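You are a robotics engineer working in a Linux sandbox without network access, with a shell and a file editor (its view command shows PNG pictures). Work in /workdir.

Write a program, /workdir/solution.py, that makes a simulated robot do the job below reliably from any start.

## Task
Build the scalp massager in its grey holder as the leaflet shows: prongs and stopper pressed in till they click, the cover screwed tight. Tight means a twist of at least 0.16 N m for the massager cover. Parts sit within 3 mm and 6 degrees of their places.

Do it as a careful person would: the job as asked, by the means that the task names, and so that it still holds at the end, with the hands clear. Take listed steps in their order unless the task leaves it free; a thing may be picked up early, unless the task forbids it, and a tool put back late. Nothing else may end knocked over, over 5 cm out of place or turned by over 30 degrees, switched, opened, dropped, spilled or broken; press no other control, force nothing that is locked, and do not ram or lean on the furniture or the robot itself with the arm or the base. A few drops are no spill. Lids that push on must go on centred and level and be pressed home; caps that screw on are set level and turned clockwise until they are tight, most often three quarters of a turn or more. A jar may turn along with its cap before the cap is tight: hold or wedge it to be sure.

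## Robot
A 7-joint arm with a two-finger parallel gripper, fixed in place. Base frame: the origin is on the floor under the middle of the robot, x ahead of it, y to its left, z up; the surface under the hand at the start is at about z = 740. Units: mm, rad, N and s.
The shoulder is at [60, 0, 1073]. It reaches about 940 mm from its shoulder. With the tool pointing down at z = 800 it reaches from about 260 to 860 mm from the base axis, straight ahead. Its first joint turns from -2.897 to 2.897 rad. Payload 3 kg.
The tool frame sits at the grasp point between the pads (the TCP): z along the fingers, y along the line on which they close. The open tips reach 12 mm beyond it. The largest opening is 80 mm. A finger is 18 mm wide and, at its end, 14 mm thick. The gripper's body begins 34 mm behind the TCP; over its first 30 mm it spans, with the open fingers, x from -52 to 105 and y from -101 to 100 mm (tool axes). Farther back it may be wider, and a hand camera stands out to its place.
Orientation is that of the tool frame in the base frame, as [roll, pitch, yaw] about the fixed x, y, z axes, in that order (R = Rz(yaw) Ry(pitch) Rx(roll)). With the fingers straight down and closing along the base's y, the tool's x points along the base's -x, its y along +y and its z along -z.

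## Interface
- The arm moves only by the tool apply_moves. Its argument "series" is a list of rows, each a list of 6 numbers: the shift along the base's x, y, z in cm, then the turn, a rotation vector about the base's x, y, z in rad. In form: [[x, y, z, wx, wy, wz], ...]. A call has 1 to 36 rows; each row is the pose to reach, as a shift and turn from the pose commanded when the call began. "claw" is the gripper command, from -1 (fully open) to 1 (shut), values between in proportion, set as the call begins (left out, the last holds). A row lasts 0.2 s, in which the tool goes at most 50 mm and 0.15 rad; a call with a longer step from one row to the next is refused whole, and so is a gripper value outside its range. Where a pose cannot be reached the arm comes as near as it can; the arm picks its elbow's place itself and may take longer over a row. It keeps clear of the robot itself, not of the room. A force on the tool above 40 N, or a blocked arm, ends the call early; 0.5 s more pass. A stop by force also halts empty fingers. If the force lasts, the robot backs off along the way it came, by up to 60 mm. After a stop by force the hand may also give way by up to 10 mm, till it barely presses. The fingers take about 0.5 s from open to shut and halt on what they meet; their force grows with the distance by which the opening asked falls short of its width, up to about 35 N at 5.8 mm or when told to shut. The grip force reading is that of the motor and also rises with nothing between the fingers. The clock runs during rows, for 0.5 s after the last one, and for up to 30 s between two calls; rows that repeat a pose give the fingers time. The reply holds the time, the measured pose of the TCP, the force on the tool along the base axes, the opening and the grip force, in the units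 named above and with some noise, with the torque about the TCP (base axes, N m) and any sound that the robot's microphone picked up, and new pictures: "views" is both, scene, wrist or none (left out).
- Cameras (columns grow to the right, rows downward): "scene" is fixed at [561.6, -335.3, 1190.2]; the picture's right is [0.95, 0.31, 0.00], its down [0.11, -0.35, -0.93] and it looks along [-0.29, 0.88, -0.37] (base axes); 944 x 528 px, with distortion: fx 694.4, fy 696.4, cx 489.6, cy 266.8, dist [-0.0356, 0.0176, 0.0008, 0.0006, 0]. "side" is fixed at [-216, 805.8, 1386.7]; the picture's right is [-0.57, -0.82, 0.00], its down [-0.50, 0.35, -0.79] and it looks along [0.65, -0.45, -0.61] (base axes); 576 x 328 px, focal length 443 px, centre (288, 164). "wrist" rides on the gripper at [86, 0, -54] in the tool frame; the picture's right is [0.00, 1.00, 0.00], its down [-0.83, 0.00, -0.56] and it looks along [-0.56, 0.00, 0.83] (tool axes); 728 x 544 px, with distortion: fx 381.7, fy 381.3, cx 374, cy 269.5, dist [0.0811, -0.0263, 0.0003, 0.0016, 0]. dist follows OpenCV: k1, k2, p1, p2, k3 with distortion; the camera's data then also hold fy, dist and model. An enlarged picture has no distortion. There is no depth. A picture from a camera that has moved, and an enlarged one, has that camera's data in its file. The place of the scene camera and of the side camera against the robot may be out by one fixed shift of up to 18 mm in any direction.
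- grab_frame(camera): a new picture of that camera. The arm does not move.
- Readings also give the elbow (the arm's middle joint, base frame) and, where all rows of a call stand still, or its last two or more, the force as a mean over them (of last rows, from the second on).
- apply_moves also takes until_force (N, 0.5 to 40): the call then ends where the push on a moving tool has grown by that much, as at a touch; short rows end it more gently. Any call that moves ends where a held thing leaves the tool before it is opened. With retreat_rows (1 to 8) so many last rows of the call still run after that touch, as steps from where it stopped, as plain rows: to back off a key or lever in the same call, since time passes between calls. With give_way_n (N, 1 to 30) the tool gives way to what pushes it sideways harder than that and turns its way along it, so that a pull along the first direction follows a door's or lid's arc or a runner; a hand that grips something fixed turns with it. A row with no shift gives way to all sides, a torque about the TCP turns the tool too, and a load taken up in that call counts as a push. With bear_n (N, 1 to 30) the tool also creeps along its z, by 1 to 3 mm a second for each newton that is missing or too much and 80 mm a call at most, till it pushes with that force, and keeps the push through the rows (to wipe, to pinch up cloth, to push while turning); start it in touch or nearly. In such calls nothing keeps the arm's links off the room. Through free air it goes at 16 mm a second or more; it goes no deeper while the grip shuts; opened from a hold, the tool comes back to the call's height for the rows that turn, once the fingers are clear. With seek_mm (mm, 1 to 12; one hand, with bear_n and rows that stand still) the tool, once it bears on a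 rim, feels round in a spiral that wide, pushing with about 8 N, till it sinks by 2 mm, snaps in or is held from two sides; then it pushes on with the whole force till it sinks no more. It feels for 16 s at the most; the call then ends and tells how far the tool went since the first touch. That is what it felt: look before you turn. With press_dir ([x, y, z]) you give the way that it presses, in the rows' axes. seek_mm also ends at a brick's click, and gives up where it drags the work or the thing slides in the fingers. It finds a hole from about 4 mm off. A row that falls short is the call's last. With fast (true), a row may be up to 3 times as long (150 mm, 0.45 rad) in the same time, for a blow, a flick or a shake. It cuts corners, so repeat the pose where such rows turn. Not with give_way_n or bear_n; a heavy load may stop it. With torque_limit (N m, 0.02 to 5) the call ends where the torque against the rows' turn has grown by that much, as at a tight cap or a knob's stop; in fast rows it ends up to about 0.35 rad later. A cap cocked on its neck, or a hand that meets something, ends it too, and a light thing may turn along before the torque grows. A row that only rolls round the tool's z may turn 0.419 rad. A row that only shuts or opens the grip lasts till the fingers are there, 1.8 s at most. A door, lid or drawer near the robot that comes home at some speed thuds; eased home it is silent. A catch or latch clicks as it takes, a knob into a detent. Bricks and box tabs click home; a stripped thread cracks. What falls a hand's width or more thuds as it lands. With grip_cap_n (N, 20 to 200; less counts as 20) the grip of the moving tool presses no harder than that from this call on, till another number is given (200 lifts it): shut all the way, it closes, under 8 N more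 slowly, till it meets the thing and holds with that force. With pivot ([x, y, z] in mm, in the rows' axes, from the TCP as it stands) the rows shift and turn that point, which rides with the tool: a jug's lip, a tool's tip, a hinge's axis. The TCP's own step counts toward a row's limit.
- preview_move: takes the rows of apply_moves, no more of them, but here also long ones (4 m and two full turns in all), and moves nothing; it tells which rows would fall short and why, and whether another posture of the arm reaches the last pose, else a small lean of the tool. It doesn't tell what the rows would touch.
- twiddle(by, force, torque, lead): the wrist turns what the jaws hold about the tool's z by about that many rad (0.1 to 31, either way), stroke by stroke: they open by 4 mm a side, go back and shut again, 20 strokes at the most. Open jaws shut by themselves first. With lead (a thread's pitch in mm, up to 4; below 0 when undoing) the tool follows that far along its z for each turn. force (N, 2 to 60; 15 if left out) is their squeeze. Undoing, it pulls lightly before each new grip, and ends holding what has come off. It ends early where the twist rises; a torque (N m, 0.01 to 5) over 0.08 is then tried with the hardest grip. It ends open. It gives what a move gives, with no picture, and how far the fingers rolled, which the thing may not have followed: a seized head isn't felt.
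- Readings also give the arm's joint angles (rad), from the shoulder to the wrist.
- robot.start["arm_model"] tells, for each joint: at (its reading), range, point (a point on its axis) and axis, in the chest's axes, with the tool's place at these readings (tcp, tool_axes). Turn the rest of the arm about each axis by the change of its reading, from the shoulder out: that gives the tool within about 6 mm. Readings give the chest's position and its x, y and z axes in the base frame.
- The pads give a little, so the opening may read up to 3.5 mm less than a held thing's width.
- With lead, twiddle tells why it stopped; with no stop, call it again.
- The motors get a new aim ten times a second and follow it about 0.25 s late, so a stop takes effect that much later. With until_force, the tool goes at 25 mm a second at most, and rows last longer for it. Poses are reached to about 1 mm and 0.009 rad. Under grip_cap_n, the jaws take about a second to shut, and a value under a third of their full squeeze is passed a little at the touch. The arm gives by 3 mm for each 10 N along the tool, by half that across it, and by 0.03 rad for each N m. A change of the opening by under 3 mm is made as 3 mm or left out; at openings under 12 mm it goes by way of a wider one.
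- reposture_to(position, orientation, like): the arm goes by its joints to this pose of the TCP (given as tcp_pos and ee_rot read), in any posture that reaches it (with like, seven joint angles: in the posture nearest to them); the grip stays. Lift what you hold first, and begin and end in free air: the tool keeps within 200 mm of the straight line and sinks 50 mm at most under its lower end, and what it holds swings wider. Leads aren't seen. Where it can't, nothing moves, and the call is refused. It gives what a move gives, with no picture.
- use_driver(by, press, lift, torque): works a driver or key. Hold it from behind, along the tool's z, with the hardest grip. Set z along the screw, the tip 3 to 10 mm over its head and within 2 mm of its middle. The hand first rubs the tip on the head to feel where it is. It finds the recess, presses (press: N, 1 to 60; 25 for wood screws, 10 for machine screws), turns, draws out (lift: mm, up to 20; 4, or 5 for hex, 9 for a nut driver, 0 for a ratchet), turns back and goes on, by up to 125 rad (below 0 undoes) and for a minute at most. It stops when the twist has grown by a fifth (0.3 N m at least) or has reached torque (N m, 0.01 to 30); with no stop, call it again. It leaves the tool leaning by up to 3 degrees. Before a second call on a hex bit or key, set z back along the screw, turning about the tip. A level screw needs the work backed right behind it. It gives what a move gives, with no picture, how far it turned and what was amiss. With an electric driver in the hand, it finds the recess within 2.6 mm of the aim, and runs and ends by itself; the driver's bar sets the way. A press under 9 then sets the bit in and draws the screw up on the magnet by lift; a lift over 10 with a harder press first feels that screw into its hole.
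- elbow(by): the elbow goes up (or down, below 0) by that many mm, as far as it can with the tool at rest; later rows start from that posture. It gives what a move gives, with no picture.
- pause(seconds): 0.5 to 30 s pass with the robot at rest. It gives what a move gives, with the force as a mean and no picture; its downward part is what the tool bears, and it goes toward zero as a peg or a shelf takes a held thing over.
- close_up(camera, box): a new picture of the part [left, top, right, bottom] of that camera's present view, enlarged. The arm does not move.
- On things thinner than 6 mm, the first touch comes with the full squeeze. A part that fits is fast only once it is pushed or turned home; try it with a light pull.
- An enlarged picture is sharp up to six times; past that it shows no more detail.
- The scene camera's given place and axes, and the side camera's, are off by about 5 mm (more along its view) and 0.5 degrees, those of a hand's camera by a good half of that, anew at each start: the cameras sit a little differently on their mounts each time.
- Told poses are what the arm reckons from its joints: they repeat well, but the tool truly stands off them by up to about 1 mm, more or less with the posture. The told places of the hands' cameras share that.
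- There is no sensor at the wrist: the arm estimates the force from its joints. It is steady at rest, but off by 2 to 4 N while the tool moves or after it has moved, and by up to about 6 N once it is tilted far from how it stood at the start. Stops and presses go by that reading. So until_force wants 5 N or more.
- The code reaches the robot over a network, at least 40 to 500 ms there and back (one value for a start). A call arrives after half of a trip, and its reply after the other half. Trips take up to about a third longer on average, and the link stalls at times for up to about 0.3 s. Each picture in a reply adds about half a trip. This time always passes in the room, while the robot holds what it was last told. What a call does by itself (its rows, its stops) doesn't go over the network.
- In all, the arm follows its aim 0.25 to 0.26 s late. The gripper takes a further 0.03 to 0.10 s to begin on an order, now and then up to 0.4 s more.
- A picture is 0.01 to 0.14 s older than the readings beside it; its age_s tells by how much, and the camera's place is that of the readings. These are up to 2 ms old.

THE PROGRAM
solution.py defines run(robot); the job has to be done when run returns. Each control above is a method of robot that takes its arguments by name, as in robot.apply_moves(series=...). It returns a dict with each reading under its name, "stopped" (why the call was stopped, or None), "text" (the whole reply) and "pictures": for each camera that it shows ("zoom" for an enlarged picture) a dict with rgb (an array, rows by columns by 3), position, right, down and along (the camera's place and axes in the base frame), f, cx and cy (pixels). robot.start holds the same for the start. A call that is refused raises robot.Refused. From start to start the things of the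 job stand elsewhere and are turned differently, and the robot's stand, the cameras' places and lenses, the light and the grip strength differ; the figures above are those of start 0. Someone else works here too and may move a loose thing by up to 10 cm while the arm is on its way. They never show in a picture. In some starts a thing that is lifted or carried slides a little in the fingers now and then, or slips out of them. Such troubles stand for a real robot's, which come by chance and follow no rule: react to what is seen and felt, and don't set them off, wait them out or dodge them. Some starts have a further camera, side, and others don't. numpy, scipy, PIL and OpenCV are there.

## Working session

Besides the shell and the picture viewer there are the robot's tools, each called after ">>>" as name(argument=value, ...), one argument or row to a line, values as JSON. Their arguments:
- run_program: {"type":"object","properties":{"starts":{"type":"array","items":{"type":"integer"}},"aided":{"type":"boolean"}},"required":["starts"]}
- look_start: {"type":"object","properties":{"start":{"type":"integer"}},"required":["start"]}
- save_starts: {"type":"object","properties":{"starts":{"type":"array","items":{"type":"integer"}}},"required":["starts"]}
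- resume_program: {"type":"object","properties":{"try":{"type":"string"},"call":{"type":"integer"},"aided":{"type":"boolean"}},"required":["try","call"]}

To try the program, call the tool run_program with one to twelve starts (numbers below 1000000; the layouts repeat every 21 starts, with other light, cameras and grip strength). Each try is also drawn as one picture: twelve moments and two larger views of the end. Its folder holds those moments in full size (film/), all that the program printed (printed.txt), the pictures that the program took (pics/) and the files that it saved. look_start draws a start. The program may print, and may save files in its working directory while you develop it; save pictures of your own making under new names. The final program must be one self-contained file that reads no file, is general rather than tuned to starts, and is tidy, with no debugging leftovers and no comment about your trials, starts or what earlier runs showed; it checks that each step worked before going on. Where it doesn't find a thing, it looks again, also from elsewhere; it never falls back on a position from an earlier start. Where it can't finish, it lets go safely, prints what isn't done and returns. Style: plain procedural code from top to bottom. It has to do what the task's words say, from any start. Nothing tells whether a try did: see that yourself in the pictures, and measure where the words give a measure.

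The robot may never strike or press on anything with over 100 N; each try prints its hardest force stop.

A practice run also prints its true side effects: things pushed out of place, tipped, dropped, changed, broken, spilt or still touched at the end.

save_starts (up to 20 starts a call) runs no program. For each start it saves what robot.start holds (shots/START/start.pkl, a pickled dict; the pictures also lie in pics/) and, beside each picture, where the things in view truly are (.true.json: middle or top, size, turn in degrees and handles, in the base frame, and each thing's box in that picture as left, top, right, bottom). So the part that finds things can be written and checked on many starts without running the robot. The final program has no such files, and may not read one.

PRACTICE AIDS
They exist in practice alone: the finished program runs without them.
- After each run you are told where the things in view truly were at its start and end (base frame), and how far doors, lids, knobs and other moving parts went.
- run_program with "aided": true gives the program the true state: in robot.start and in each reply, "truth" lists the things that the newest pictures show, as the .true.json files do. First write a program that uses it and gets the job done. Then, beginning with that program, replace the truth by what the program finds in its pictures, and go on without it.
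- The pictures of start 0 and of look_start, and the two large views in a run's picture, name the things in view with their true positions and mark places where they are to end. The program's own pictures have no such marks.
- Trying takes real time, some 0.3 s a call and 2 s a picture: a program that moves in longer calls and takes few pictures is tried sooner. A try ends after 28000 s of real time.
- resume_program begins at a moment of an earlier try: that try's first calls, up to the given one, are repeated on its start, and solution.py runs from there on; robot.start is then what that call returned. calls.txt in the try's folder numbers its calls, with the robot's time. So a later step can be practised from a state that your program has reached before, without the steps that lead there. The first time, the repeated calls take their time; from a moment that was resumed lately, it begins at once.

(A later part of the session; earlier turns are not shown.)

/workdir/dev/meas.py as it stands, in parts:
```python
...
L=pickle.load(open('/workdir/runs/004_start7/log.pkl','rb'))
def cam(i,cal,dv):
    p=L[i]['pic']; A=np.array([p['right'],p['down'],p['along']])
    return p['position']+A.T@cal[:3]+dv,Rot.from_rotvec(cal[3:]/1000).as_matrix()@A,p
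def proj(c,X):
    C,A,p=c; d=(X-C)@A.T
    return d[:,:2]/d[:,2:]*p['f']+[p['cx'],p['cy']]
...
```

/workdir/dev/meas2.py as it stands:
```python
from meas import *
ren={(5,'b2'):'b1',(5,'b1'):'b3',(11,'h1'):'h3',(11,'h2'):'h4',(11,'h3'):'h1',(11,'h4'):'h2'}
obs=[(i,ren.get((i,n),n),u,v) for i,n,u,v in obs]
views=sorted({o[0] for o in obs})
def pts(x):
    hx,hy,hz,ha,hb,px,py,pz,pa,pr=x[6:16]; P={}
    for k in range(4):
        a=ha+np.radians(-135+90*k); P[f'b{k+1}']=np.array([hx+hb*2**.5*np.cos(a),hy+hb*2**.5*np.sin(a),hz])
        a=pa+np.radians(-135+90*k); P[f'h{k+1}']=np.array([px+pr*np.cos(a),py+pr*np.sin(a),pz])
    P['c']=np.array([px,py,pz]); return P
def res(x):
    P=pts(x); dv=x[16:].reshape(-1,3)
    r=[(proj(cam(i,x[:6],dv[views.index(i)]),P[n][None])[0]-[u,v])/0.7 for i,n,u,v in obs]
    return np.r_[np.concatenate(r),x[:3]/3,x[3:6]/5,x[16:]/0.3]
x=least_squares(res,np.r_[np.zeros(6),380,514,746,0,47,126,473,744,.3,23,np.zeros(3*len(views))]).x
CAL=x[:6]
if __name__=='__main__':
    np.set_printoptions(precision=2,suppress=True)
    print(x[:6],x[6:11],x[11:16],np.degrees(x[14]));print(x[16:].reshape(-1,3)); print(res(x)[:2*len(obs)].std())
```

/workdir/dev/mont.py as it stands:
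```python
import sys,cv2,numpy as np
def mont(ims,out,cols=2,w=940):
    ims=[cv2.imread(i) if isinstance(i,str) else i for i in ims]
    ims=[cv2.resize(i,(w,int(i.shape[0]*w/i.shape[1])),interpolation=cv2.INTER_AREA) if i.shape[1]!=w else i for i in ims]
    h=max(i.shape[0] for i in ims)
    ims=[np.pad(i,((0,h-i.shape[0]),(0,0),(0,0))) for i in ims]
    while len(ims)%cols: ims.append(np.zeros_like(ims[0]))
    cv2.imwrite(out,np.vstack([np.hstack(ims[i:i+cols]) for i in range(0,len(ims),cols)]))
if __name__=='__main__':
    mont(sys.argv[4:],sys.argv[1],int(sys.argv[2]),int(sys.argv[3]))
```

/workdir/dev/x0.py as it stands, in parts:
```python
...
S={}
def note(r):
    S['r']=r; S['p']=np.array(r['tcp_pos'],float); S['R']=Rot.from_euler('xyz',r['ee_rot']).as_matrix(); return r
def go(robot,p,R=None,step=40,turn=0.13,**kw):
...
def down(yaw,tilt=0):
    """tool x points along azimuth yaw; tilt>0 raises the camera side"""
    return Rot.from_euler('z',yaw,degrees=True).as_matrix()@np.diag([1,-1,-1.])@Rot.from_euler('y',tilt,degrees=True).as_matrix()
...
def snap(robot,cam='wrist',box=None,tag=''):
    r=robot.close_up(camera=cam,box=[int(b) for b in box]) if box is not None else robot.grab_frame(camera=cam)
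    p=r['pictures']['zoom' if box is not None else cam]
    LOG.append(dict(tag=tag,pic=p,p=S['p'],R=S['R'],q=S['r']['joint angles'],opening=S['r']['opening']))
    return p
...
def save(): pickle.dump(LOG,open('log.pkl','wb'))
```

```bash
cd /workdir/dev; cat > meas3.py <<'EOF'
from meas2 import *
np.set_printoptions(precision=2,suppress=True)
IM={}
def img(i):
    if i not in IM: IM[i]=cv2.GaussianBlur(np.log(L[i]['pic']['rgb'].astype(np.float32)+12),(0,0),0.9)
    return IM[i]
def search(i,uv,n,reach):
    s=np.arange(-reach,reach+.01,.5); P=uv[:,None]+n[:,None]*s[None,:,None]
    g=np.stack([map_coordinates(img(i)[:,:,c],[P[...,1],P[...,0]],order=1) for c in range(3)],-1)
    g=np.linalg.norm(np.gradient(g,axis=1),axis=-1); k=g[:,1:-1].argmax(1)+1; j=np.arange(len(k))
    a,b,c=g[j,k-1],g[j,k],g[j,k+1]; o=s[k]+.5*np.clip((a-c)/(2*(a-2*b+c)-1e-9),-1,1)
    return uv+n*o[:,None],b
def circ(c,r,z,a): return np.c_[c[0]+r*np.cos(a),c[1]+r*np.sin(a),np.full(len(a),z)]
def fitcircle(name,c0,r,z,vs,side,reach=(6,3,2)):
    """side: 0 all, +1 near side only, -1 far side only"""
    p=np.array([c0[0],c0[1],r,z],float)
    for re in reach:
        D=[]
        for i in vs:
            c=cam(i,CAL,0); a=np.linspace(0,2*np.pi,120,endpoint=False)
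            X=circ(p[:2],p[2],p[3],a); v=c[0]-X; f=(v[:,0]*np.cos(a)+v[:,1]*np.sin(a))/np.linalg.norm(v,axis=1)
            if side: a=a[f*side>0.03]
            if not len(a): continue
            X=circ(p[:2],p[2],p[3],a); uv=proj(c,X); t=proj(c,circ(p[:2],p[2],p[3],a+1e-3))-uv; t/=np.linalg.norm(t,axis=1)[:,None]; n=t[:,::-1]*[1,-1]
            ok=(uv>8).all(1)&(uv[:,0]<720)&(uv[:,1]<535)
            e,w=search(i,uv[ok],n[ok],re*c[2]['f']/1000); D.append((c,a[ok],n[ok],e))
        f=lambda p:np.r_[np.concatenate([((proj(c,circ(p[:2],p[2],p[3],a))-e)*n).sum(1) for c,a,n,e in D]),(p[:2]-c0)*3]
        p=least_squares(f,p,loss='cauchy',f_scale=.6).x
    print(name,p,'med res px',np.median(abs(f(p))).round(2)); return p
if __name__=='__main__':
    H=x[6:8]; P=x[11:13]
    fitcircle('bore',H,36,782,(1,3,5),0)
    fitcircle('lip out',H,47,786,(1,3,5),-1)
    fitcircle('lip in',H,41.5,786,(1,3,5),0)
    fitcircle('ring foot',H,47,746,(3,5),1)
    fitcircle('wall out',P,36.5,753,(7,9,11),-1)
    fitcircle('wall in',P,35,753,(7,9,11),0)
    fitcircle('flange top',P,40.5,744,(7,9,11),0)
    fitcircle('flange bot',P,40.5,740,(9,11),1)
    fitcircle('hole',P,5.2,745,(7,9,11),0)
    T=np.array([252.,584.4])
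    fitcircle('neck out',T,10.5,812,(13,15,17),-1)
    fitcircle('neck in',T,7,812,(13,15,17),0)
    fitcircle('shoulder',T,34,778,(13,15,17),-1)
    fitcircle('foot',T,34,740,(15,17),1)
    T=np.array([537.,582.])
    fitcircle('knob out',T,21,808,(37,39,41),-1)
    fitcircle('knob in',T,12,808,(37,39,41),0)
    fitcircle('shoulder',T,40,783,(37,39,41),-1)
    fitcircle('foot',T,41,740,(37,39,41),1)
    T=np.array([524.5,365.])
    fitcircle('stopper top',T,10,794,(25,27,29),-1)
    fitcircle('stopper foot',T,10.5,780,(27,29),1)
    for k in range(5): fitcircle('bhole',np.array([355.+34*k,365]),5.3,780,(19,21,23),0,(12,6,3))
EOF
python3 meas3.py
```

```text
bore [379.76 510.21  36.53 784.22] med res px 0.23
lip out [379.57 510.24  49.36 783.65] med res px 0.76
lip in [378.68 510.82  42.39 783.69] med res px 0.85
ring foot [379.83 509.98  48.73 746.34] med res px 0.26
wall out [124.7  474.04  36.38 755.44] med res px 0.57
wall in [125.13 473.36  35.66 755.67] med res px 0.57
flange top [125.07 473.41  41.29 745.61] med res px 0.27
flange bot [125.12 473.3   41.08 741.37] med res px 0.18
hole [125.06 473.41   5.29 745.45] med res px 0.22
neck out [253.16 584.75  10.76 814.24] med res px 0.59
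neck in [252.96 584.71   6.91 812.29] med res px 0.59
shoulder [252.92 584.68  34.1  779.23] med res px 0.25
foot [252.84 584.74  34.23 740.01] med res px 0.34
knob out [537.15 582.4   22.61 807.48] med res px 1.07
knob in [536.98 582.07  12.   808.51] med res px 0.99
shoulder [537.28 581.84  40.96 782.1 ] med res px 0.78
foot [537.14 582.13  41.55 739.63] med res px 0.34
stopper top [524.44 365.18  10.67 793.46] med res px 0.35
stopper foot [524.36 365.14  10.7  780.71] med res px 0.14
bhole [353.3  365.07   5.21 781.19] med res px 0.24
bhole [387.79 365.01   5.2  781.12] med res px 0.26
bhole [422.25 365.     5.16 781.04] med res px 0.29
bhole [456.92 365.01   5.18 780.87] med res px 0.24
bhole [491.46 364.98   5.2  780.77] med res px 0.25
```

```bash
cd /workdir/dev; cat > meas4.py <<'EOF'
from meas3 import *
def ray(i,u,v,z):
    C,A,p=cam(i,CAL,0); d=A.T@[(u-p['cx'])/p['f'],(v-p['cy'])/p['f'],1]; return C+d*(z-C[2])/d[2]
def tri(obs):
    f=lambda X:np.concatenate([proj(cam(i,CAL,0),X[None])[0]-[u,v] for i,u,v in obs]); r=least_squares(f,ray(*obs[0],760)); return r.x,abs(r.fun).max()
# prong profile
im=L[31]['pic']['rgb'].astype(np.float32); m=((im[...,2]-im[...,1])>2)&(im[...,0]-im[...,1]>25)
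v,u=np.nonzero(m); a=ray(31,271,107,749.7); b=ray(31,508,485,743.8); d=(b-a); print('len',np.linalg.norm(d),a,b); d/=np.linalg.norm(d)
n=np.cross(d,[0,0,1]); n/=np.linalg.norm(n); w=np.cross(d,n)
C,A,p=cam(31,CAL,0); D=np.c_[(u-p['cx'])/p['f'],(v-p['cy'])/p['f'],np.ones(len(u))]@A
X=C+D*(((a-C)@w)/(D@w))[:,None]-a; s=X@d; t=X@n
print([(k,round(float(np.ptp(t[abs(s-k)<.15])/2),2)) for k in np.r_[0:18:1,18:48:2,45,47].tolist() if (abs(s-k)<.15).any()])
print('headc',tri([(33,260+728-728,182),(35,560,718-543)]))
H=np.r_[x[6:8],0]
print('corner',tri([(1,388,60),(3,392,0)])[0]-H,tri([(1,79,244),(3,57,180)])[0]-H,tri([(1,571,370),(3,566,276)])[0]-H)
P=np.r_[x[11:13],0]; R=Rot.from_euler('z',x[14]).as_matrix()
for q in [(610,152),(556,177),(576,226),(631,199),(131,372),(185,347),(208,396),(153,422)]: print('ear',(ray(7,*q,756)-P)@R)
for q in [(541,182),(563,232),(195,342),(219,391)]: print('tab',(ray(7,*q,745)-P)@R)
for q in [(455,193),(444,203),(493,252),(476,259),(137,376),(156,373),(175,437),(191,424)]: print('notch',ray(1,*q,788)-H)
out=[]
for i,box in((1,(400,150,540,290)),(42,(300,120,700,360)),(3,(130,330,270,440)),(43,(400,180,700,360)),(9,(520,140,680,290)),(7,(520,130,660,260))):
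    im=L[i]['pic']['rgb'][box[1]:box[3],box[0]:box[2],::-1].astype(np.float32); im=np.clip((im-im.min())/(np.percentile(im,70)-im.min())*170,0,255).astype(np.uint8) if i in(1,3,42) else im.astype(np.uint8)
    out.append(cv2.resize(im,(500,int(500*im.shape[0]/im.shape[1])),interpolation=cv2.INTER_CUBIC))
mont(out,'/tmp/a.png',3,500)
EOF
python3 meas4.py
```

```text
len 49.44406501591492 [483.04 452.93 749.7 ] [489.94 501.53 743.8 ]
[(0, 5.16), (1, 5.45), (2, 5.46), (3, 5.47), (4, 5.46), (5, 5.47), (6, 5.49), (7, 5.49), (8, 5.5), (9, 5.41), (10, 5.46), (11, 5.49), (12, 5.51), (13, 6.94), (14, 7.2), (15, 7.15), (16, 7.11), (17, 4.9), (18, 4.78), (20, 4.8), (22, 4.74), (24, 4.75), (26, 4.73), (28, 4.76), (30, 4.59), (32, 4.42), (34, 4.28), (36, 4.16), (38, 3.95), (40, 3.74), (42, 3.58), (44, 3.46), (46, 2.86), (45, 3.21), (47, 1.97)]
headc (array([482.75, 452.83, 749.82]), np.float64(2.2031155713329156))
corner [-56.22 -55.78 745.13] [ 56.06 -55.95 744.1 ] [-56.19  56.85 743.04]
ear [-56.06  -5.52 756.  ]
ear [-43.46  -5.52 756.  ]
ear [-42.94   5.67 756.  ]
ear [-55.92   5.38 756.  ]
ear [ 55.55  -5.89 756.  ]
ear [ 42.96  -5.89 756.  ]
ear [ 42.91   5.57 756.  ]
ear [ 55.78   5.67 756.  ]
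tab [-42.24  -6.04 745.  ]
tab [-42.01   6.12 745.  ]
tab [ 42.65  -6.1  745.  ]
tab [ 42.4    6.04 745.  ]
notch [-47.16  -8.06 788.  ]
notch [-43.4   -7.29 788.  ]
notch [-47.81  10.06 788.  ]
notch [-43.11   9.37 788.  ]
notch [ 47.77  -9.43 788.  ]
notch [ 43.14  -7.58 788.  ]
notch [ 47.39   9.17 788.  ]
notch [ 42.1   8.4 788. ]
```

View /tmp/a.png

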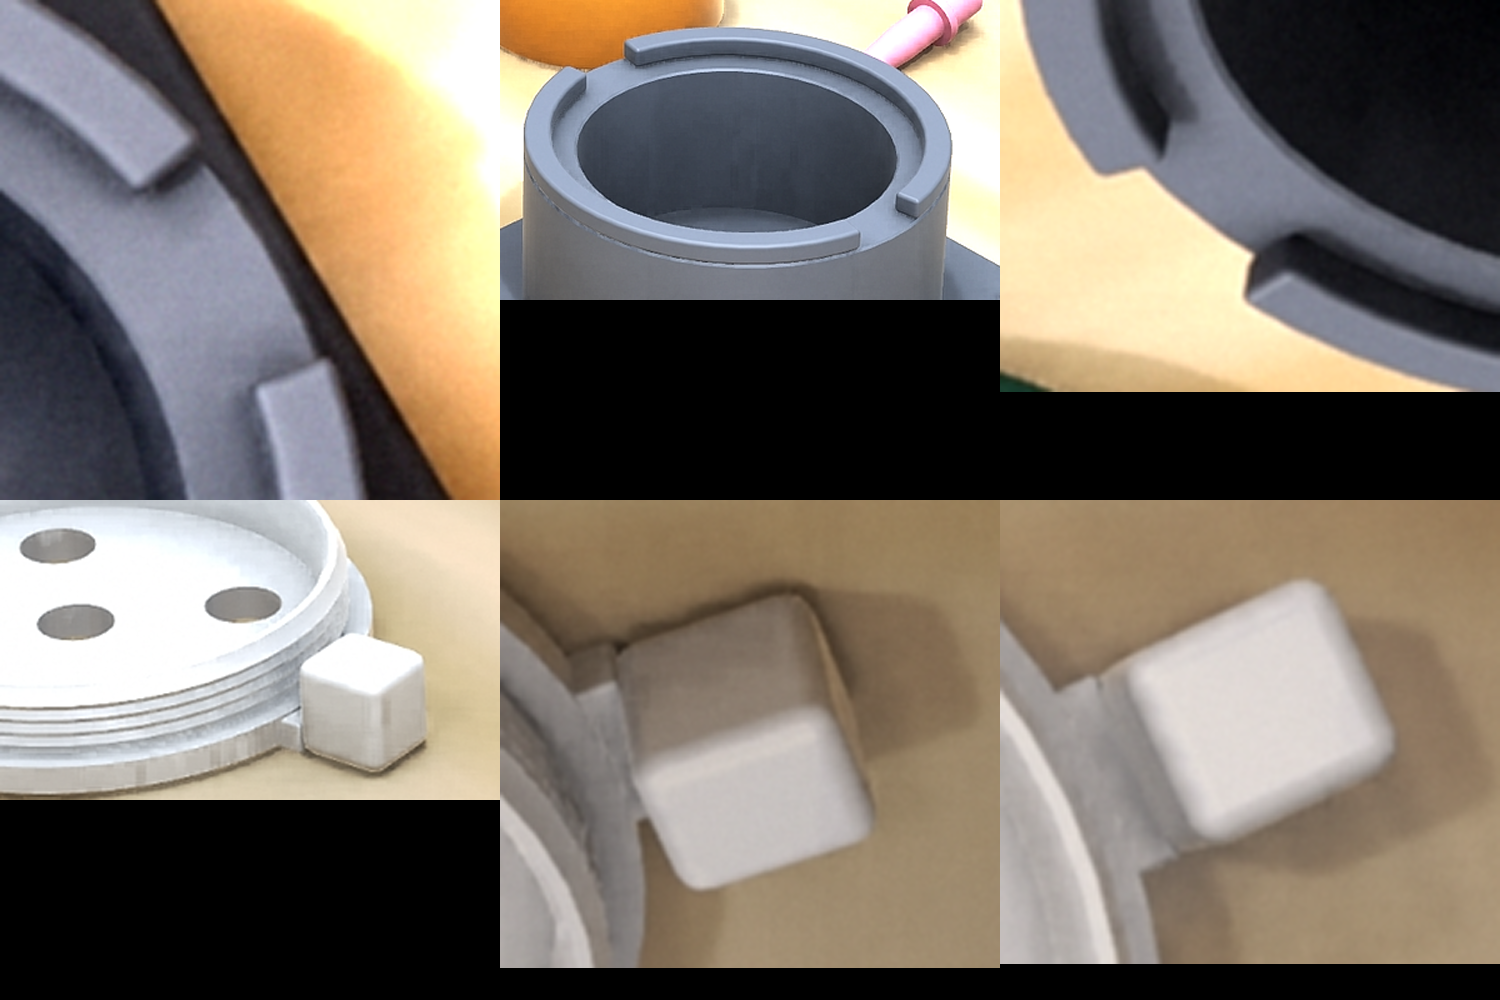

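```bash
cd /workdir
cat >> dev/x0.py <<'EOF'
def brief(tag):
    r=S['r']; print(tag,'t',r['time_s'],r['tcp_pos'],'F',r['ft_force'],'T',r['ft_torque'],'op',r['opening'],r['gripper_force'],r['stopped'],'|',[l for l in r['text'].split('\n') if l.split(':')[0] not in ('time_s','tcp_pos','ee_rot','ft_force','ft_torque','opening','gripper_force','joint angles','elbow','chest position','chest axes') and not l.startswith('joints allow')])
def fine(robot,p,R=None,**kw):
    R=S['R'] if R is None else R
    go(robot,p,R,**kw); go(robot,p,R)
def grip(robot,w,**kw):
    return note(robot.apply_moves(series=[[0]*6]*3,claw=1-w/40,**kw))
def zoom_at(robot,pic,X,half,tag):
    u=proj(pic,X)[0]; d=(np.array(X)-pic['position'])@pic['along']; h=half/d*pic['f']
    H,W=pic['rgb'].shape[:2]
    return snap(robot,'wrist' if W==728 else 'scene',[max(0,u[0]-h),max(0,u[1]-h),min(W,u[0]+h),min(H,u[1]+h)],tag)
def scene_at(robot,X,half,tag=''):
    if 'sc' not in S: S['sc']=robot.grab_frame(camera='scene')['pictures']['scene']
    return zoom_at(robot,S['sc'],X,half,tag)
UP=np.array([0,0,1.])
EOF
cat dev/x0.py > solution.py; cat >> solution.py <<'EOF'
def run(robot):
    note(robot.start)
    H=np.array([379.7,510.2,783]); P=np.array([125.05,473.4,740])
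    R=down(196.9+40)
    fine(robot,P+UP*90,R); snap(robot)
    go(robot,P+UP*18.5,R,step=10,until_force=6); brief('at plate')
    grip(robot,0); brief('grip')
    go(robot,P+UP*120,R); brief('lift'); snap(robot)
    R=down(180+40)
    fine(robot,H+UP*50,R); snap(robot); brief('above')
    go(robot,H+UP*16,R,step=4,until_force=6); brief('down'); scene_at(robot,H,60)
    grip(robot,80); go(robot,H+UP*100); brief('up'); snap(robot)
    # prong
    a=np.array([483,452.9,749.2]); b=np.array([489.9,501.5,743.2]); d=(b-a)/np.linalg.norm(b-a)
    yaw=np.degrees(np.arctan2(d[1],d[0])); R=down(yaw,40)
    G=a+d*8; G[2]=756.5
    r=note(robot.reposture_to(position=list(G+UP*150),orientation=list(Rot.from_matrix(R).as_euler('xyz')),like=[0.9,0.2,0,2.2,0,0.5,-2.5])); brief('repost'); print(r['joint angles'])
    fine(robot,G+UP*50,R,claw=1-22/40); snap(robot)
    go(robot,G,R,step=5,until_force=6); brief('at prong'); scene_at(robot,G,40); 
    grip(robot,0); brief('grip'); scene_at(robot,G,40); snap(robot)
    go(robot,G+UP*130,R); brief('lift'); snap(robot); scene_at(robot,G+UP*130,40)
    print('in hand',R.T@(a-G),R.T@d)
    save()
EOF
```

```text
(no output)
```

>>> run_program(
  starts=[7],
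  aided=true,
)

```text
start 7: the program ran to its end; ended at 36 s after 28 calls; force stops 1, the hardest at 40 N; side effects: none; picture: runs/005_start7/film.png
truly, at the start (base frame, mm): prong plate middle [126.0, 473.0, 747.0], turned 17.0 degrees; oil tank middle [253.0, 584.0, 776.0], turned -177.0 degrees; roller prong middle [395.0, 618.0, 746.0], turned 11.0 degrees; roller prong middle [487.0, 477.0, 746.0], turned 18.0 degrees; roller prong middle [325.0, 628.0, 746.0], turned -20.0 degrees; roller prong middle [554.0, 318.0, 746.0], turned -55.0 degrees; roller prong middle [561.0, 454.0, 746.0], turned 3.0 degrees; massager cover middle [538.0, 582.0, 774.0], turned -117.0 degrees; filler stopper middle [525.0, 365.0, 783.0], turned 180.0 degrees; address label middle [-25.0, 463.0, 815.0], turned 0.0 degrees; label feeder middle [-25.0, 506.0, 777.0], turned 0.0 degrees; massager leaflet middle [348.0, 768.0, 873.0], turned 2.0 degrees; prong block middle [440.0, 365.0, 760.0], turned 0.0 degrees; balm tin middle [-45.0, 355.0, 750.0], turned 0.0 degrees; pink mailer right inner wall middle [-137.0, 439.0, 741.0], turned to 0.0 degrees (shut 90.0, open 0.0)
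truly, at the end (base frame, mm): prong plate middle [126.0, 473.0, 747.0], turned 17.0 degrees; oil tank middle [253.0, 584.0, 776.0], turned -177.0 degrees; roller prong middle [395.0, 618.0, 746.0], turned 11.0 degrees; roller prong middle [487.0, 477.0, 746.0], turned 18.0 degrees; roller prong middle [325.0, 628.0, 746.0], turned -20.0 degrees; roller prong middle [554.0, 318.0, 746.0], turned -55.0 degrees; roller prong middle [561.0, 454.0, 746.0], turned 3.0 degrees; massager cover middle [538.0, 582.0, 774.0], turned -117.0 degrees; filler stopper middle [525.0, 365.0, 783.0], turned 180.0 degrees; prong block middle [440.0, 365.0, 760.0], turned 0.0 degrees; massager leaflet middle [348.0, 768.0, 873.0], turned 2.0 degrees
truly, parts that move: pink mailer right inner wall turns from 90 (shut) to 0 (open) degrees: 0 at the start, 0 to 0 on the way, 0 at the end; pink mailer right wall top turns from 90 (shut) to 0 (open) degrees: 0 at the start, 0 to 0 on the way, 0 at the end; pink mailer right outer wall turns from 90 (shut) to 0 (open) degrees: -0 at the start, -0 to -0 on the way, -0 at the end
STOP stopped in row 8: the force on the tool passed its limit at 40 N (the readings are from after the stop); the commanded pose is now the measured one
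at plate t 6.4 [125.6, 474.4, 771.7] F [-0.1, -1.1, -1.2] T [0.18, -0.1, 0.16] op 79.9 0.2 stopped in row 8: the force on the tool passed its limit at 40 N (the readings are from after the stop); the commanded pose is now the measured one | ['stops so far: 1, the hardest at 40 N', 'stopped in row 8: the force on the tool passed its limit at 40 N (the readings are from after the stop); the commanded pose is now the measured one']
grip t 8.0 [125.6, 474.4, 771.8] F [-0.5, -1.4, -1.3] T [0.19, -0.13, 0.19] op 0.0 24.5 None | ['mean force: [-0.51, -1.36, -1.27]', 'stops so far: 1, the hardest at 40 N']
lift t 9.2 [125.0, 472.9, 860.1] F [1.1, -1.9, -2.2] T [0.2, 0.24, 0.12] op 0.0 24.9 None | ['stops so far: 1, the hardest at 40 N']
above t 12.2 [379.4, 510.1, 832.9] F [0.5, -0.8, -1.3] T [0.06, -0.06, -0.09] op 0.0 24.8 None | ['stops so far: 1, the hardest at 40 N']
down t 14.7 [379.7, 510.0, 799.2] F [1.2, -0.8, -1.0] T [0.03, 0.26, 0.23] op 0.0 24.8 None | ['stops so far: 1, the hardest at 40 N']
up t 22.3 [378.5, 509.9, 883.1] F [0.2, -0.6, -2.5] T [0.06, 0.05, -0.07] op 79.9 0.1 None | ['stops so far: 1, the hardest at 40 N']
repost t 27.9 [484.4, 460.7, 906.5] F [0.1, -1.0, -3.2] T [0.11, 0.42, 0.1] op 79.9 0.2 None | ['stops so far: 1, the hardest at 40 N']
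[-0.346, 0.848, 1.021, 2.173, -1.045, 0.099, -3.203]
STOP stopped in row 9: the force on the tool changed by as much as was asked; the commanded pose now lies on the row's line, as far along as the tool got
at prong t 32.7 [484.0, 461.5, 773.6] F [-0.9, 0.9, -2.0] T [-0.14, 0.32, -0.11] op 21.8 0.0 stopped in row 9: the force on the tool changed by as much as was asked; the commanded pose now lies on the row's line, as far along as the tool got | ['stops so far: 1, the hardest at 40 N', "stopped in row 9: the force on the tool changed by as much as was asked; the commanded pose now lies on the row's line, as far along as the tool got"]
grip t 34.3 [484.0, 461.5, 773.8] F [-0.6, 0.5, -2.3] T [-0.14, 0.28, -0.12] op 0.0 25.3 None | ['mean force: [-0.75, 0.76, -2.19]', 'stops so far: 1, the hardest at 40 N']
lift t 35.8 [483.8, 460.0, 886.9] F [0.3, -0.2, -3.5] T [0.09, 0.28, -0.01] op 0.0 24.8 None | ['stops so far: 1, the hardest at 40 N']
in hand [-1.07754317e+01 -2.61913655e-14  4.87812486e-01] [ 6.82397099e-01 -9.83290629e-17  7.30981669e-01]
```

```bash
cd /workdir; cat > dev/lm.py <<'EOF'
import pickle,sys,cv2,numpy as np,glob
sys.path.insert(0,'/workdir/dev')
from mont import mont
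run=glob.glob(f'/workdir/runs/{int(sys.argv[1]):03d}_*')[0]
L=pickle.load(open(run+'/log.pkl','rb'))
idx=[int(a) for a in sys.argv[4:]] or range(len(L))
mont([L[i]['pic']['rgb'][:,:,::-1].copy() for i in idx],'/tmp/a.png',int(sys.argv[2]),int(sys.argv[3]))
EOF
python3 dev/lm.py 5 2 640 0 6; ls runs/005_start7/film; cp /tmp/a.png /tmp/b.png; python3 dev/mont.py /tmp/a.png 1 1280 /tmp/b.png; python3 dev/mont.py /tmp/c.png 2 640 runs/005_start7/film/02* runs/005_start7/film/10*; python3 -c "
import cv2,numpy as np
cv2.imwrite('/tmp/a.png',np.vstack([cv2.imread('/tmp/b.png'),cv2.imread('/tmp/c.png')]))"
```

```text
00_0s.png
01_6s.png
02_6s.png
03_12s.png
04_15s.png
05_15s.png
06_21s.png
07_21s.png
08_28s.png
09_34s.png
10_34s.png
11_36s.png
```

View /tmp/a.png

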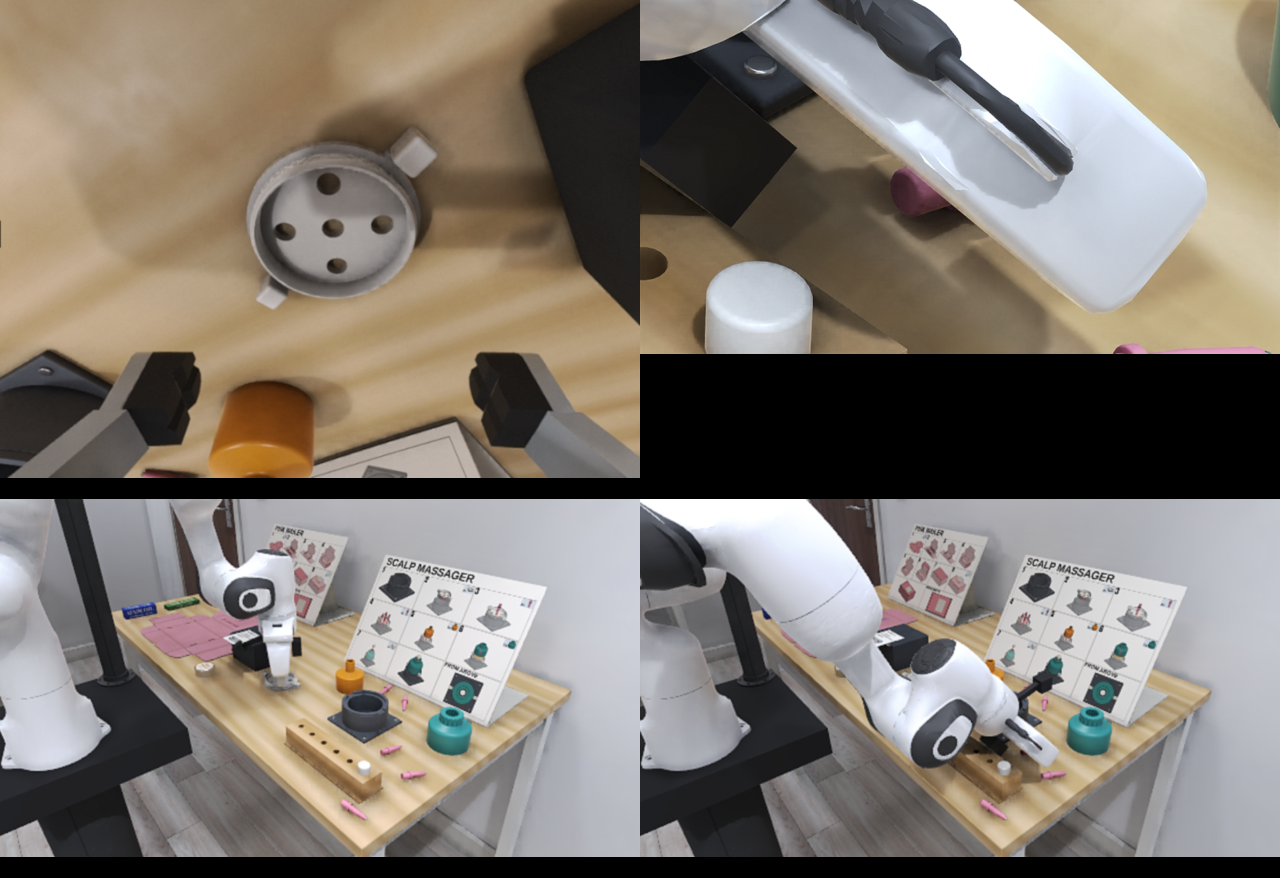

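```bash
cd /workdir/dev; cat > /tmp/q.py <<'EOF'
import sys; sys.path.insert(0,'/workdir/dev')
from meas3 import *
def ray(i,u,v,z):
    C,A,p=cam(i,CAL,0); d=A.T@[(u-p['cx'])/p['f'],(v-p['cy'])/p['f'],1]; return C+d*(z-C[2])/d[2]
for i in (19,23,2,3):
    if i==2: continue
    im=L[i]['pic']['rgb'].astype(np.float32); m=((im[...,2]-im[...,1])>2)&(im[...,0]-im[...,1]>25)
    n,lab,st,c=cv2.connectedComponentsWithStats(m.astype(np.uint8))
    for k in range(1,n):
        if st[k,4]>300:
            v,u=np.nonzero(lab==k); X=np.array([ray(i,a,b,746.5) for a,b in zip(u,v)])[:,:2]; c=X.mean(0); d=np.linalg.svd(X-c,full_matrices=False)[2][0]; s=(X-c)@d
            if (s**3).mean()<0: d=-d; s=-s
            print(i,'head',c+d*s.min(),'dir',np.degrees(np.arctan2(d[1],d[0])),np.ptp(s))
EOF
python3 /tmp/q.py
```

```text
19 head [530.96 312.2 ] dir 12.134681124714172 46.697618654089084
19 head [484.89 453.39] dir 85.48687335136327 34.48537724333678
23 head [531.46 312.35] dir 20.038978113305806 30.792552472269186
23 head [552.73 431.73] dir 68.4322902369002 44.52243120452519
23 head [483.8  452.62] dir 82.01618467722052 47.3975770158184
3 head [490.08 497.09] dir -107.1349742555378 19.1664399774043
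3 head [322.88 664.24] dir -87.7444536746439 58.75124041510635
3 head [382.51 647.67] dir -63.99416978411936 44.71903753745568
```

```bash
cd /workdir; cat >> dev/x0.py <<'EOF'
def repost(robot,p,R,like):
    return note(robot.reposture_to(position=[float(a) for a in p],orientation=[float(a) for a in Rot.from_matrix(R).as_euler('xyz')],like=like))
def unit(deg): return np.array([np.cos(np.radians(deg)),np.sin(np.radians(deg)),0])
def find_prong(pic):
    cal=np.array([-1.63,-2.21,-0.33,-2.67,2.16,-0.62])
    A=np.array([pic['right'],pic['down'],pic['along']]); C=pic['position']+A.T@cal[:3]; A=Rot.from_rotvec(cal[3:]/1000).as_matrix()@A
    im=pic['rgb'].astype(np.float32); m=((im[...,2]-im[...,1])>2)&(im[...,0]-im[...,1]>25)
    import cv2
    n,lab,st,c=cv2.connectedComponentsWithStats(m.astype(np.uint8)); k=1+st[1:,4].argmax()
    v,u=np.nonzero(lab==k); D=np.c_[(u-pic['cx'])/pic['f'],(v-pic['cy'])/pic['f'],np.ones(len(u))]@A
    X=(C+D*((748.5-C[2])/D[:,2])[:,None])[:,:2]; c=X.mean(0); d=np.linalg.svd(X-c,full_matrices=False)[2][0]; s=(X-c)@d
    if (s**3).mean()<0: d=-d; s=-s
    return np.r_[c+d*np.percentile(s,.3),749.2],np.degrees(np.arctan2(d[1],d[0]))
EOF
cat dev/x0.py > solution.py; cat >> solution.py <<'EOF'
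def run(robot):
    note(robot.start)
    H=np.array([379.7,510.2,783]); P=np.array([125.05,473.4,740])
    R=down(196.9); E=P+unit(16.9)*53
    fine(robot,E+UP*50,R,claw=1-26/40)
    go(robot,E+UP*18,R,step=5,until_force=6); brief('at plate')
    grip(robot,0); brief('grip')
    go(robot,E+UP*120,R); brief('lift'); snap(robot)
    R=down(180); E=H+unit(0)*53
    fine(robot,E+UP*40,R); brief('above')
    go(robot,E+UP*15,R,step=2,until_force=6); brief('down'); scene_at(robot,H,60)
    grip(robot,24); go(robot,E+UP*100); brief('up'); snap(robot)
    a=np.array([552.7,431.7,749.2]); yaw=68.4
    G=a+unit(yaw)*20; G[2]=753.5; R=down(yaw+180)
    fine(robot,G+UP*80,R); go(robot,G+UP*30,R)
    go(robot,G,R,step=5,until_force=6); brief('at prong'); grip(robot,0); brief('grip'); snap(robot)
    go(robot,G+UP*90,R); snap(robot)
    G=np.array([230,400,753.5]); R=down(240)
    fine(robot,G+UP*90,R); go(robot,G+UP*20,R); go(robot,G,R,step=4,until_force=6); brief('laid'); grip(robot,24); go(robot,G+UP*120,R)
    a=G-unit(60)*20; R=down(60,40)
    repost(robot,a+UP*150,R,[1.2,-0.2,0,2.7,0,0,-3.0]); print(S['r']['joint angles'])
    fine(robot,a+UP*60,R); w=snap(robot); a,yaw=find_prong(zoom_at(robot,w,a+unit(60)*20,40,'')); print(a,yaw)
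    d=unit(yaw)*np.cos(.122)-UP*np.sin(.122); R=down(yaw,40)
    G=a+d*8; G[2]=756.5
    fine(robot,G+UP*25,R); go(robot,G,R,step=4,until_force=6); brief('at prong'); snap(robot)
    grip(robot,0); brief('grip'); snap(robot)
    go(robot,G+UP*130,R); brief('lift'); snap(robot); scene_at(robot,G+UP*130,40)
    print('in hand',R.T@(a-G),R.T@d)
    save()
EOF
```

```text
(no output)
```

>>> run_program(
  starts=[7],
  aided=true,
)

```text
start 7: the program ran to its end; ended at 50 s after 42 calls; force stops 0; side effects: ap prong is still touched; picture: runs/006_start7/film.png
truly, at the start (base frame, mm): prong plate middle [126.0, 473.0, 747.0], turned 17.0 degrees; oil tank middle [253.0, 584.0, 776.0], turned -177.0 degrees; roller prong middle [395.0, 618.0, 746.0], turned 11.0 degrees; roller prong middle [487.0, 477.0, 746.0], turned 18.0 degrees; roller prong middle [325.0, 628.0, 746.0], turned -20.0 degrees; roller prong middle [554.0, 318.0, 746.0], turned -55.0 degrees; roller prong middle [561.0, 454.0, 746.0], turned 3.0 degrees; massager cover middle [538.0, 582.0, 774.0], turned -117.0 degrees; filler stopper middle [525.0, 365.0, 783.0], turned 180.0 degrees; address label middle [-25.0, 463.0, 815.0], turned 0.0 degrees; label feeder middle [-25.0, 506.0, 777.0], turned 0.0 degrees; massager leaflet middle [348.0, 768.0, 873.0], turned 2.0 degrees; prong block middle [440.0, 365.0, 760.0], turned 0.0 degrees; balm tin middle [-45.0, 355.0, 750.0], turned 0.0 degrees; pink mailer right inner wall middle [-137.0, 439.0, 741.0], turned to 0.0 degrees (shut 90.0, open 0.0)
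truly, at the end (base frame, mm): prong plate middle [380.0, 510.0, 791.0], turned 0.0 degrees; oil tank middle [253.0, 584.0, 776.0], turned -177.0 degrees; roller prong middle [395.0, 618.0, 746.0], turned 11.0 degrees; roller prong middle [487.0, 477.0, 746.0], turned 18.0 degrees; roller prong middle [325.0, 628.0, 746.0], turned -20.0 degrees; roller prong middle [554.0, 318.0, 746.0], turned -55.0 degrees; roller prong middle [231.0, 403.0, 876.0], turned -6.0 degrees; massager cover middle [538.0, 582.0, 774.0], turned -117.0 degrees; filler stopper middle [525.0, 365.0, 783.0], turned 180.0 degrees; prong block middle [440.0, 365.0, 760.0], turned 0.0 degrees; address label middle [-25.0, 463.0, 815.0], turned 0.0 degrees; label feeder middle [-25.0, 506.0, 777.0], turned 0.0 degrees; balm tin middle [-45.0, 355.0, 750.0], turned 0.0 degrees; pink mailer right inner wall middle [-137.0, 439.0, 741.0], turned to 0.0 degrees (shut 90.0, open 0.0); massager leaflet middle [348.0, 768.0, 873.0], turned 2.0 degrees; pink mailer right wall top middle [-169.0, 439.0, 741.0], turned to 0.0 degrees (shut 90.0, open 0.0)
truly, parts that move: pink mailer right inner wall turns from 90 (shut) to 0 (open) degrees: 0 at the start, 0 to 0 on the way, 0 at the end; pink mailer right wall top turns from 90 (shut) to 0 (open) degrees: 0 at the start, 0 to 0 on the way, 0 at the end; pink mailer right outer wall turns from 90 (shut) to 0 (open) degrees: -0 at the start, -0 to -0 on the way, -0 at the end
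at plate t 4.6 [176.0, 488.5, 757.2] F [0.3, -2.1, -1.8] T [0.23, 0.13, 0.18] op 26.3 0.0 None | []
grip t 6.0 [176.0, 488.4, 757.2] F [0.4, -2.1, -1.6] T [0.23, 0.11, 0.17] op 11.5 31.8 None | ['mean force: [0.33, -2.03, -1.6]']
lift t 7.2 [175.7, 488.9, 860.7] F [1.8, -0.8, -4.3] T [0.07, 0.34, -0.07] op 11.5 32.4 None | []
above t 10.2 [432.4, 510.3, 822.7] F [2.0, -1.2, -1.0] T [-0.15, 0.24, 0.1] op 11.5 31.7 None | []
STOP stopped in row 13: the force on the tool changed by as much as was asked; the commanded pose now lies on the row's line, as far along as the tool got
down t 13.7 [432.8, 510.2, 801.6] F [2.0, -1.3, 0.2] T [-0.08, 0.23, 0.11] op 11.5 32.6 stopped in row 13: the force on the tool changed by as much as was asked; the commanded pose now lies on the row's line, as far along as the tool got | ["stopped in row 13: the force on the tool changed by as much as was asked; the commanded pose now lies on the row's line, as far along as the tool got"]
up t 16.6 [432.0, 509.6, 882.4] F [-0.4, -0.1, -3.4] T [-0.05, 0.05, 0.03] op 23.7 0.0 None | []
at prong t 23.2 [560.7, 450.4, 754.0] F [1.0, -1.6, -1.1] T [0.0, 0.27, 0.16] op 23.7 0.0 None | []
grip t 24.6 [560.8, 450.5, 754.0] F [1.6, -2.4, -1.3] T [-0.02, 0.31, 0.23] op 12.9 31.8 None | ['mean force: [1.43, -2.24, -1.26]']
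laid t 33.6 [229.3, 399.4, 753.4] F [0.2, 0.0, -1.0] T [0.02, 0.19, -0.08] op 12.9 32.5 None | []
[-0.724, 0.836, 1.609, 2.812, -2.213, 0.684, -1.492]
[217.77251894 379.91823229 749.2       ] 60.26584295047213
at prong t 46.5 [221.8, 386.7, 756.3] F [0.9, 1.0, -3.0] T [0.04, 0.28, 0.13] op 24.1 0.1 None | []
grip t 48.1 [221.9, 386.6, 756.4] F [0.2, 0.6, -3.1] T [-0.08, 0.31, 0.05] op 12.6 32.1 None | ['mean force: [0.31, 0.71, -3.13]']
lift t 49.6 [221.5, 386.5, 886.2] F [-0.5, -0.7, -2.6] T [0.12, 0.11, -0.18] op 12.6 31.6 None | []
in hand [-1.07751544e+01  1.74607044e-14  4.88045118e-01] [ 6.82124909e-01 -2.70340128e-17  7.31235672e-01]
```

```bash
cd /workdir; python3 dev/lm.py 6 3 600 0 2 4 7 9 10
```

```text
(no output)
```

View /tmp/a.png

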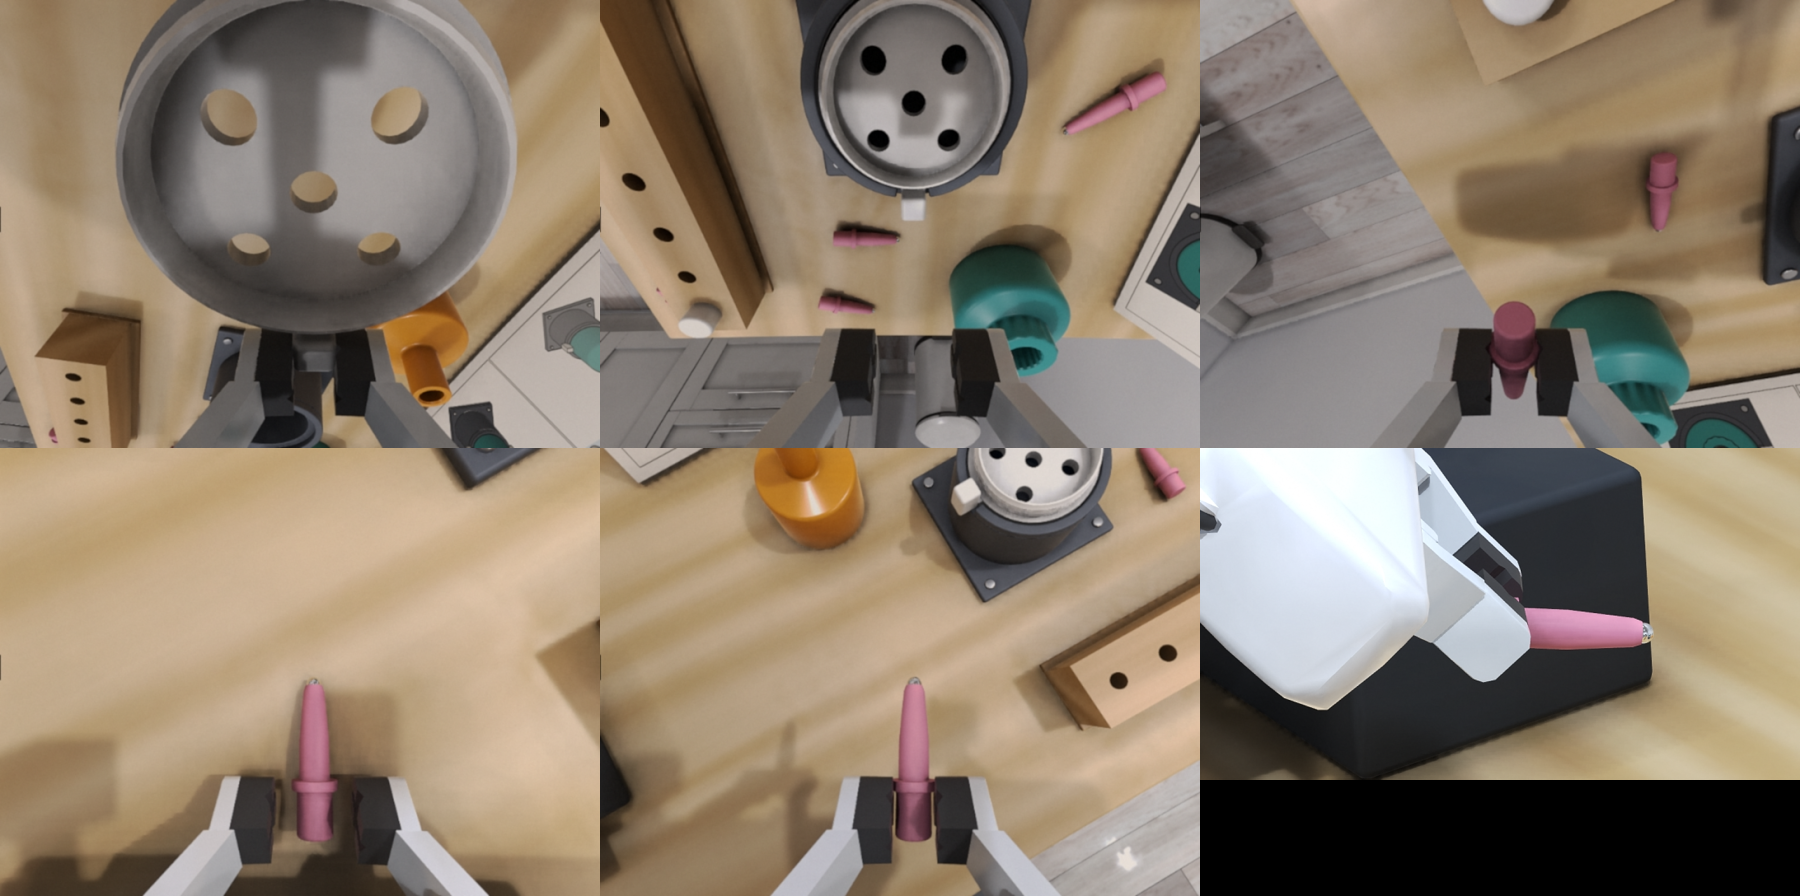

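```bash
cd /workdir; tail -5 runs/006_start7/calls.txt; cat dev/x0.py > solution.py; cat >> solution.py <<'EOF'
def run(robot):
    note(robot.start)
    H=np.array([379.7,510.2,787])
    a=np.array([-10.78,0,.49]); d=np.array([.682,0,.731])
    R=down(238,-43); print(R@d)
    tip=a+d*49.3
    repost(robot,H+UP*130,R,[1.0,0.2,0,2.4,0,0,0]); print(S['r']['joint angles'])
    T=H-R@tip
    fine(robot,T+UP*18,R); brief('above'); w=snap(robot); scene_at(robot,H+UP*10,40)
    fine(robot,T+UP*3,R); snap(robot,'wrist',[274,130,474,280])
    go(robot,T-UP*12,R,step=2,until_force=5); brief('in'); snap(robot)
    grip(robot,20); brief('open'); snap(robot)
    go(robot,T+UP*50,R); scene_at(robot,H+UP*10,30)
    R=down(238); fine(robot,H+UP*(16.5+12+12),R,claw=1); snap(robot)
    for k in range(8):
        go(robot,S['p']-UP*0,R) if k<0 else None
        r=note(robot.apply_moves(series=[[0,0,-.1,0,0,0],[0,0,-.2,0,0,0]]+[[0,0,-.2,0,0,0]]*2)) if k else go(robot,H+UP*(16.5+12+7),R)
        brief('press')
    go(robot,H+UP*80,R); scene_at(robot,H+UP*10,30); snap(robot)
    save()
EOF
```

```text
38 48.1 s apply_moves
39 48.2 s grab_frame
40 49.6 s apply_moves
41 49.8 s grab_frame
42 49.9 s close_up
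```

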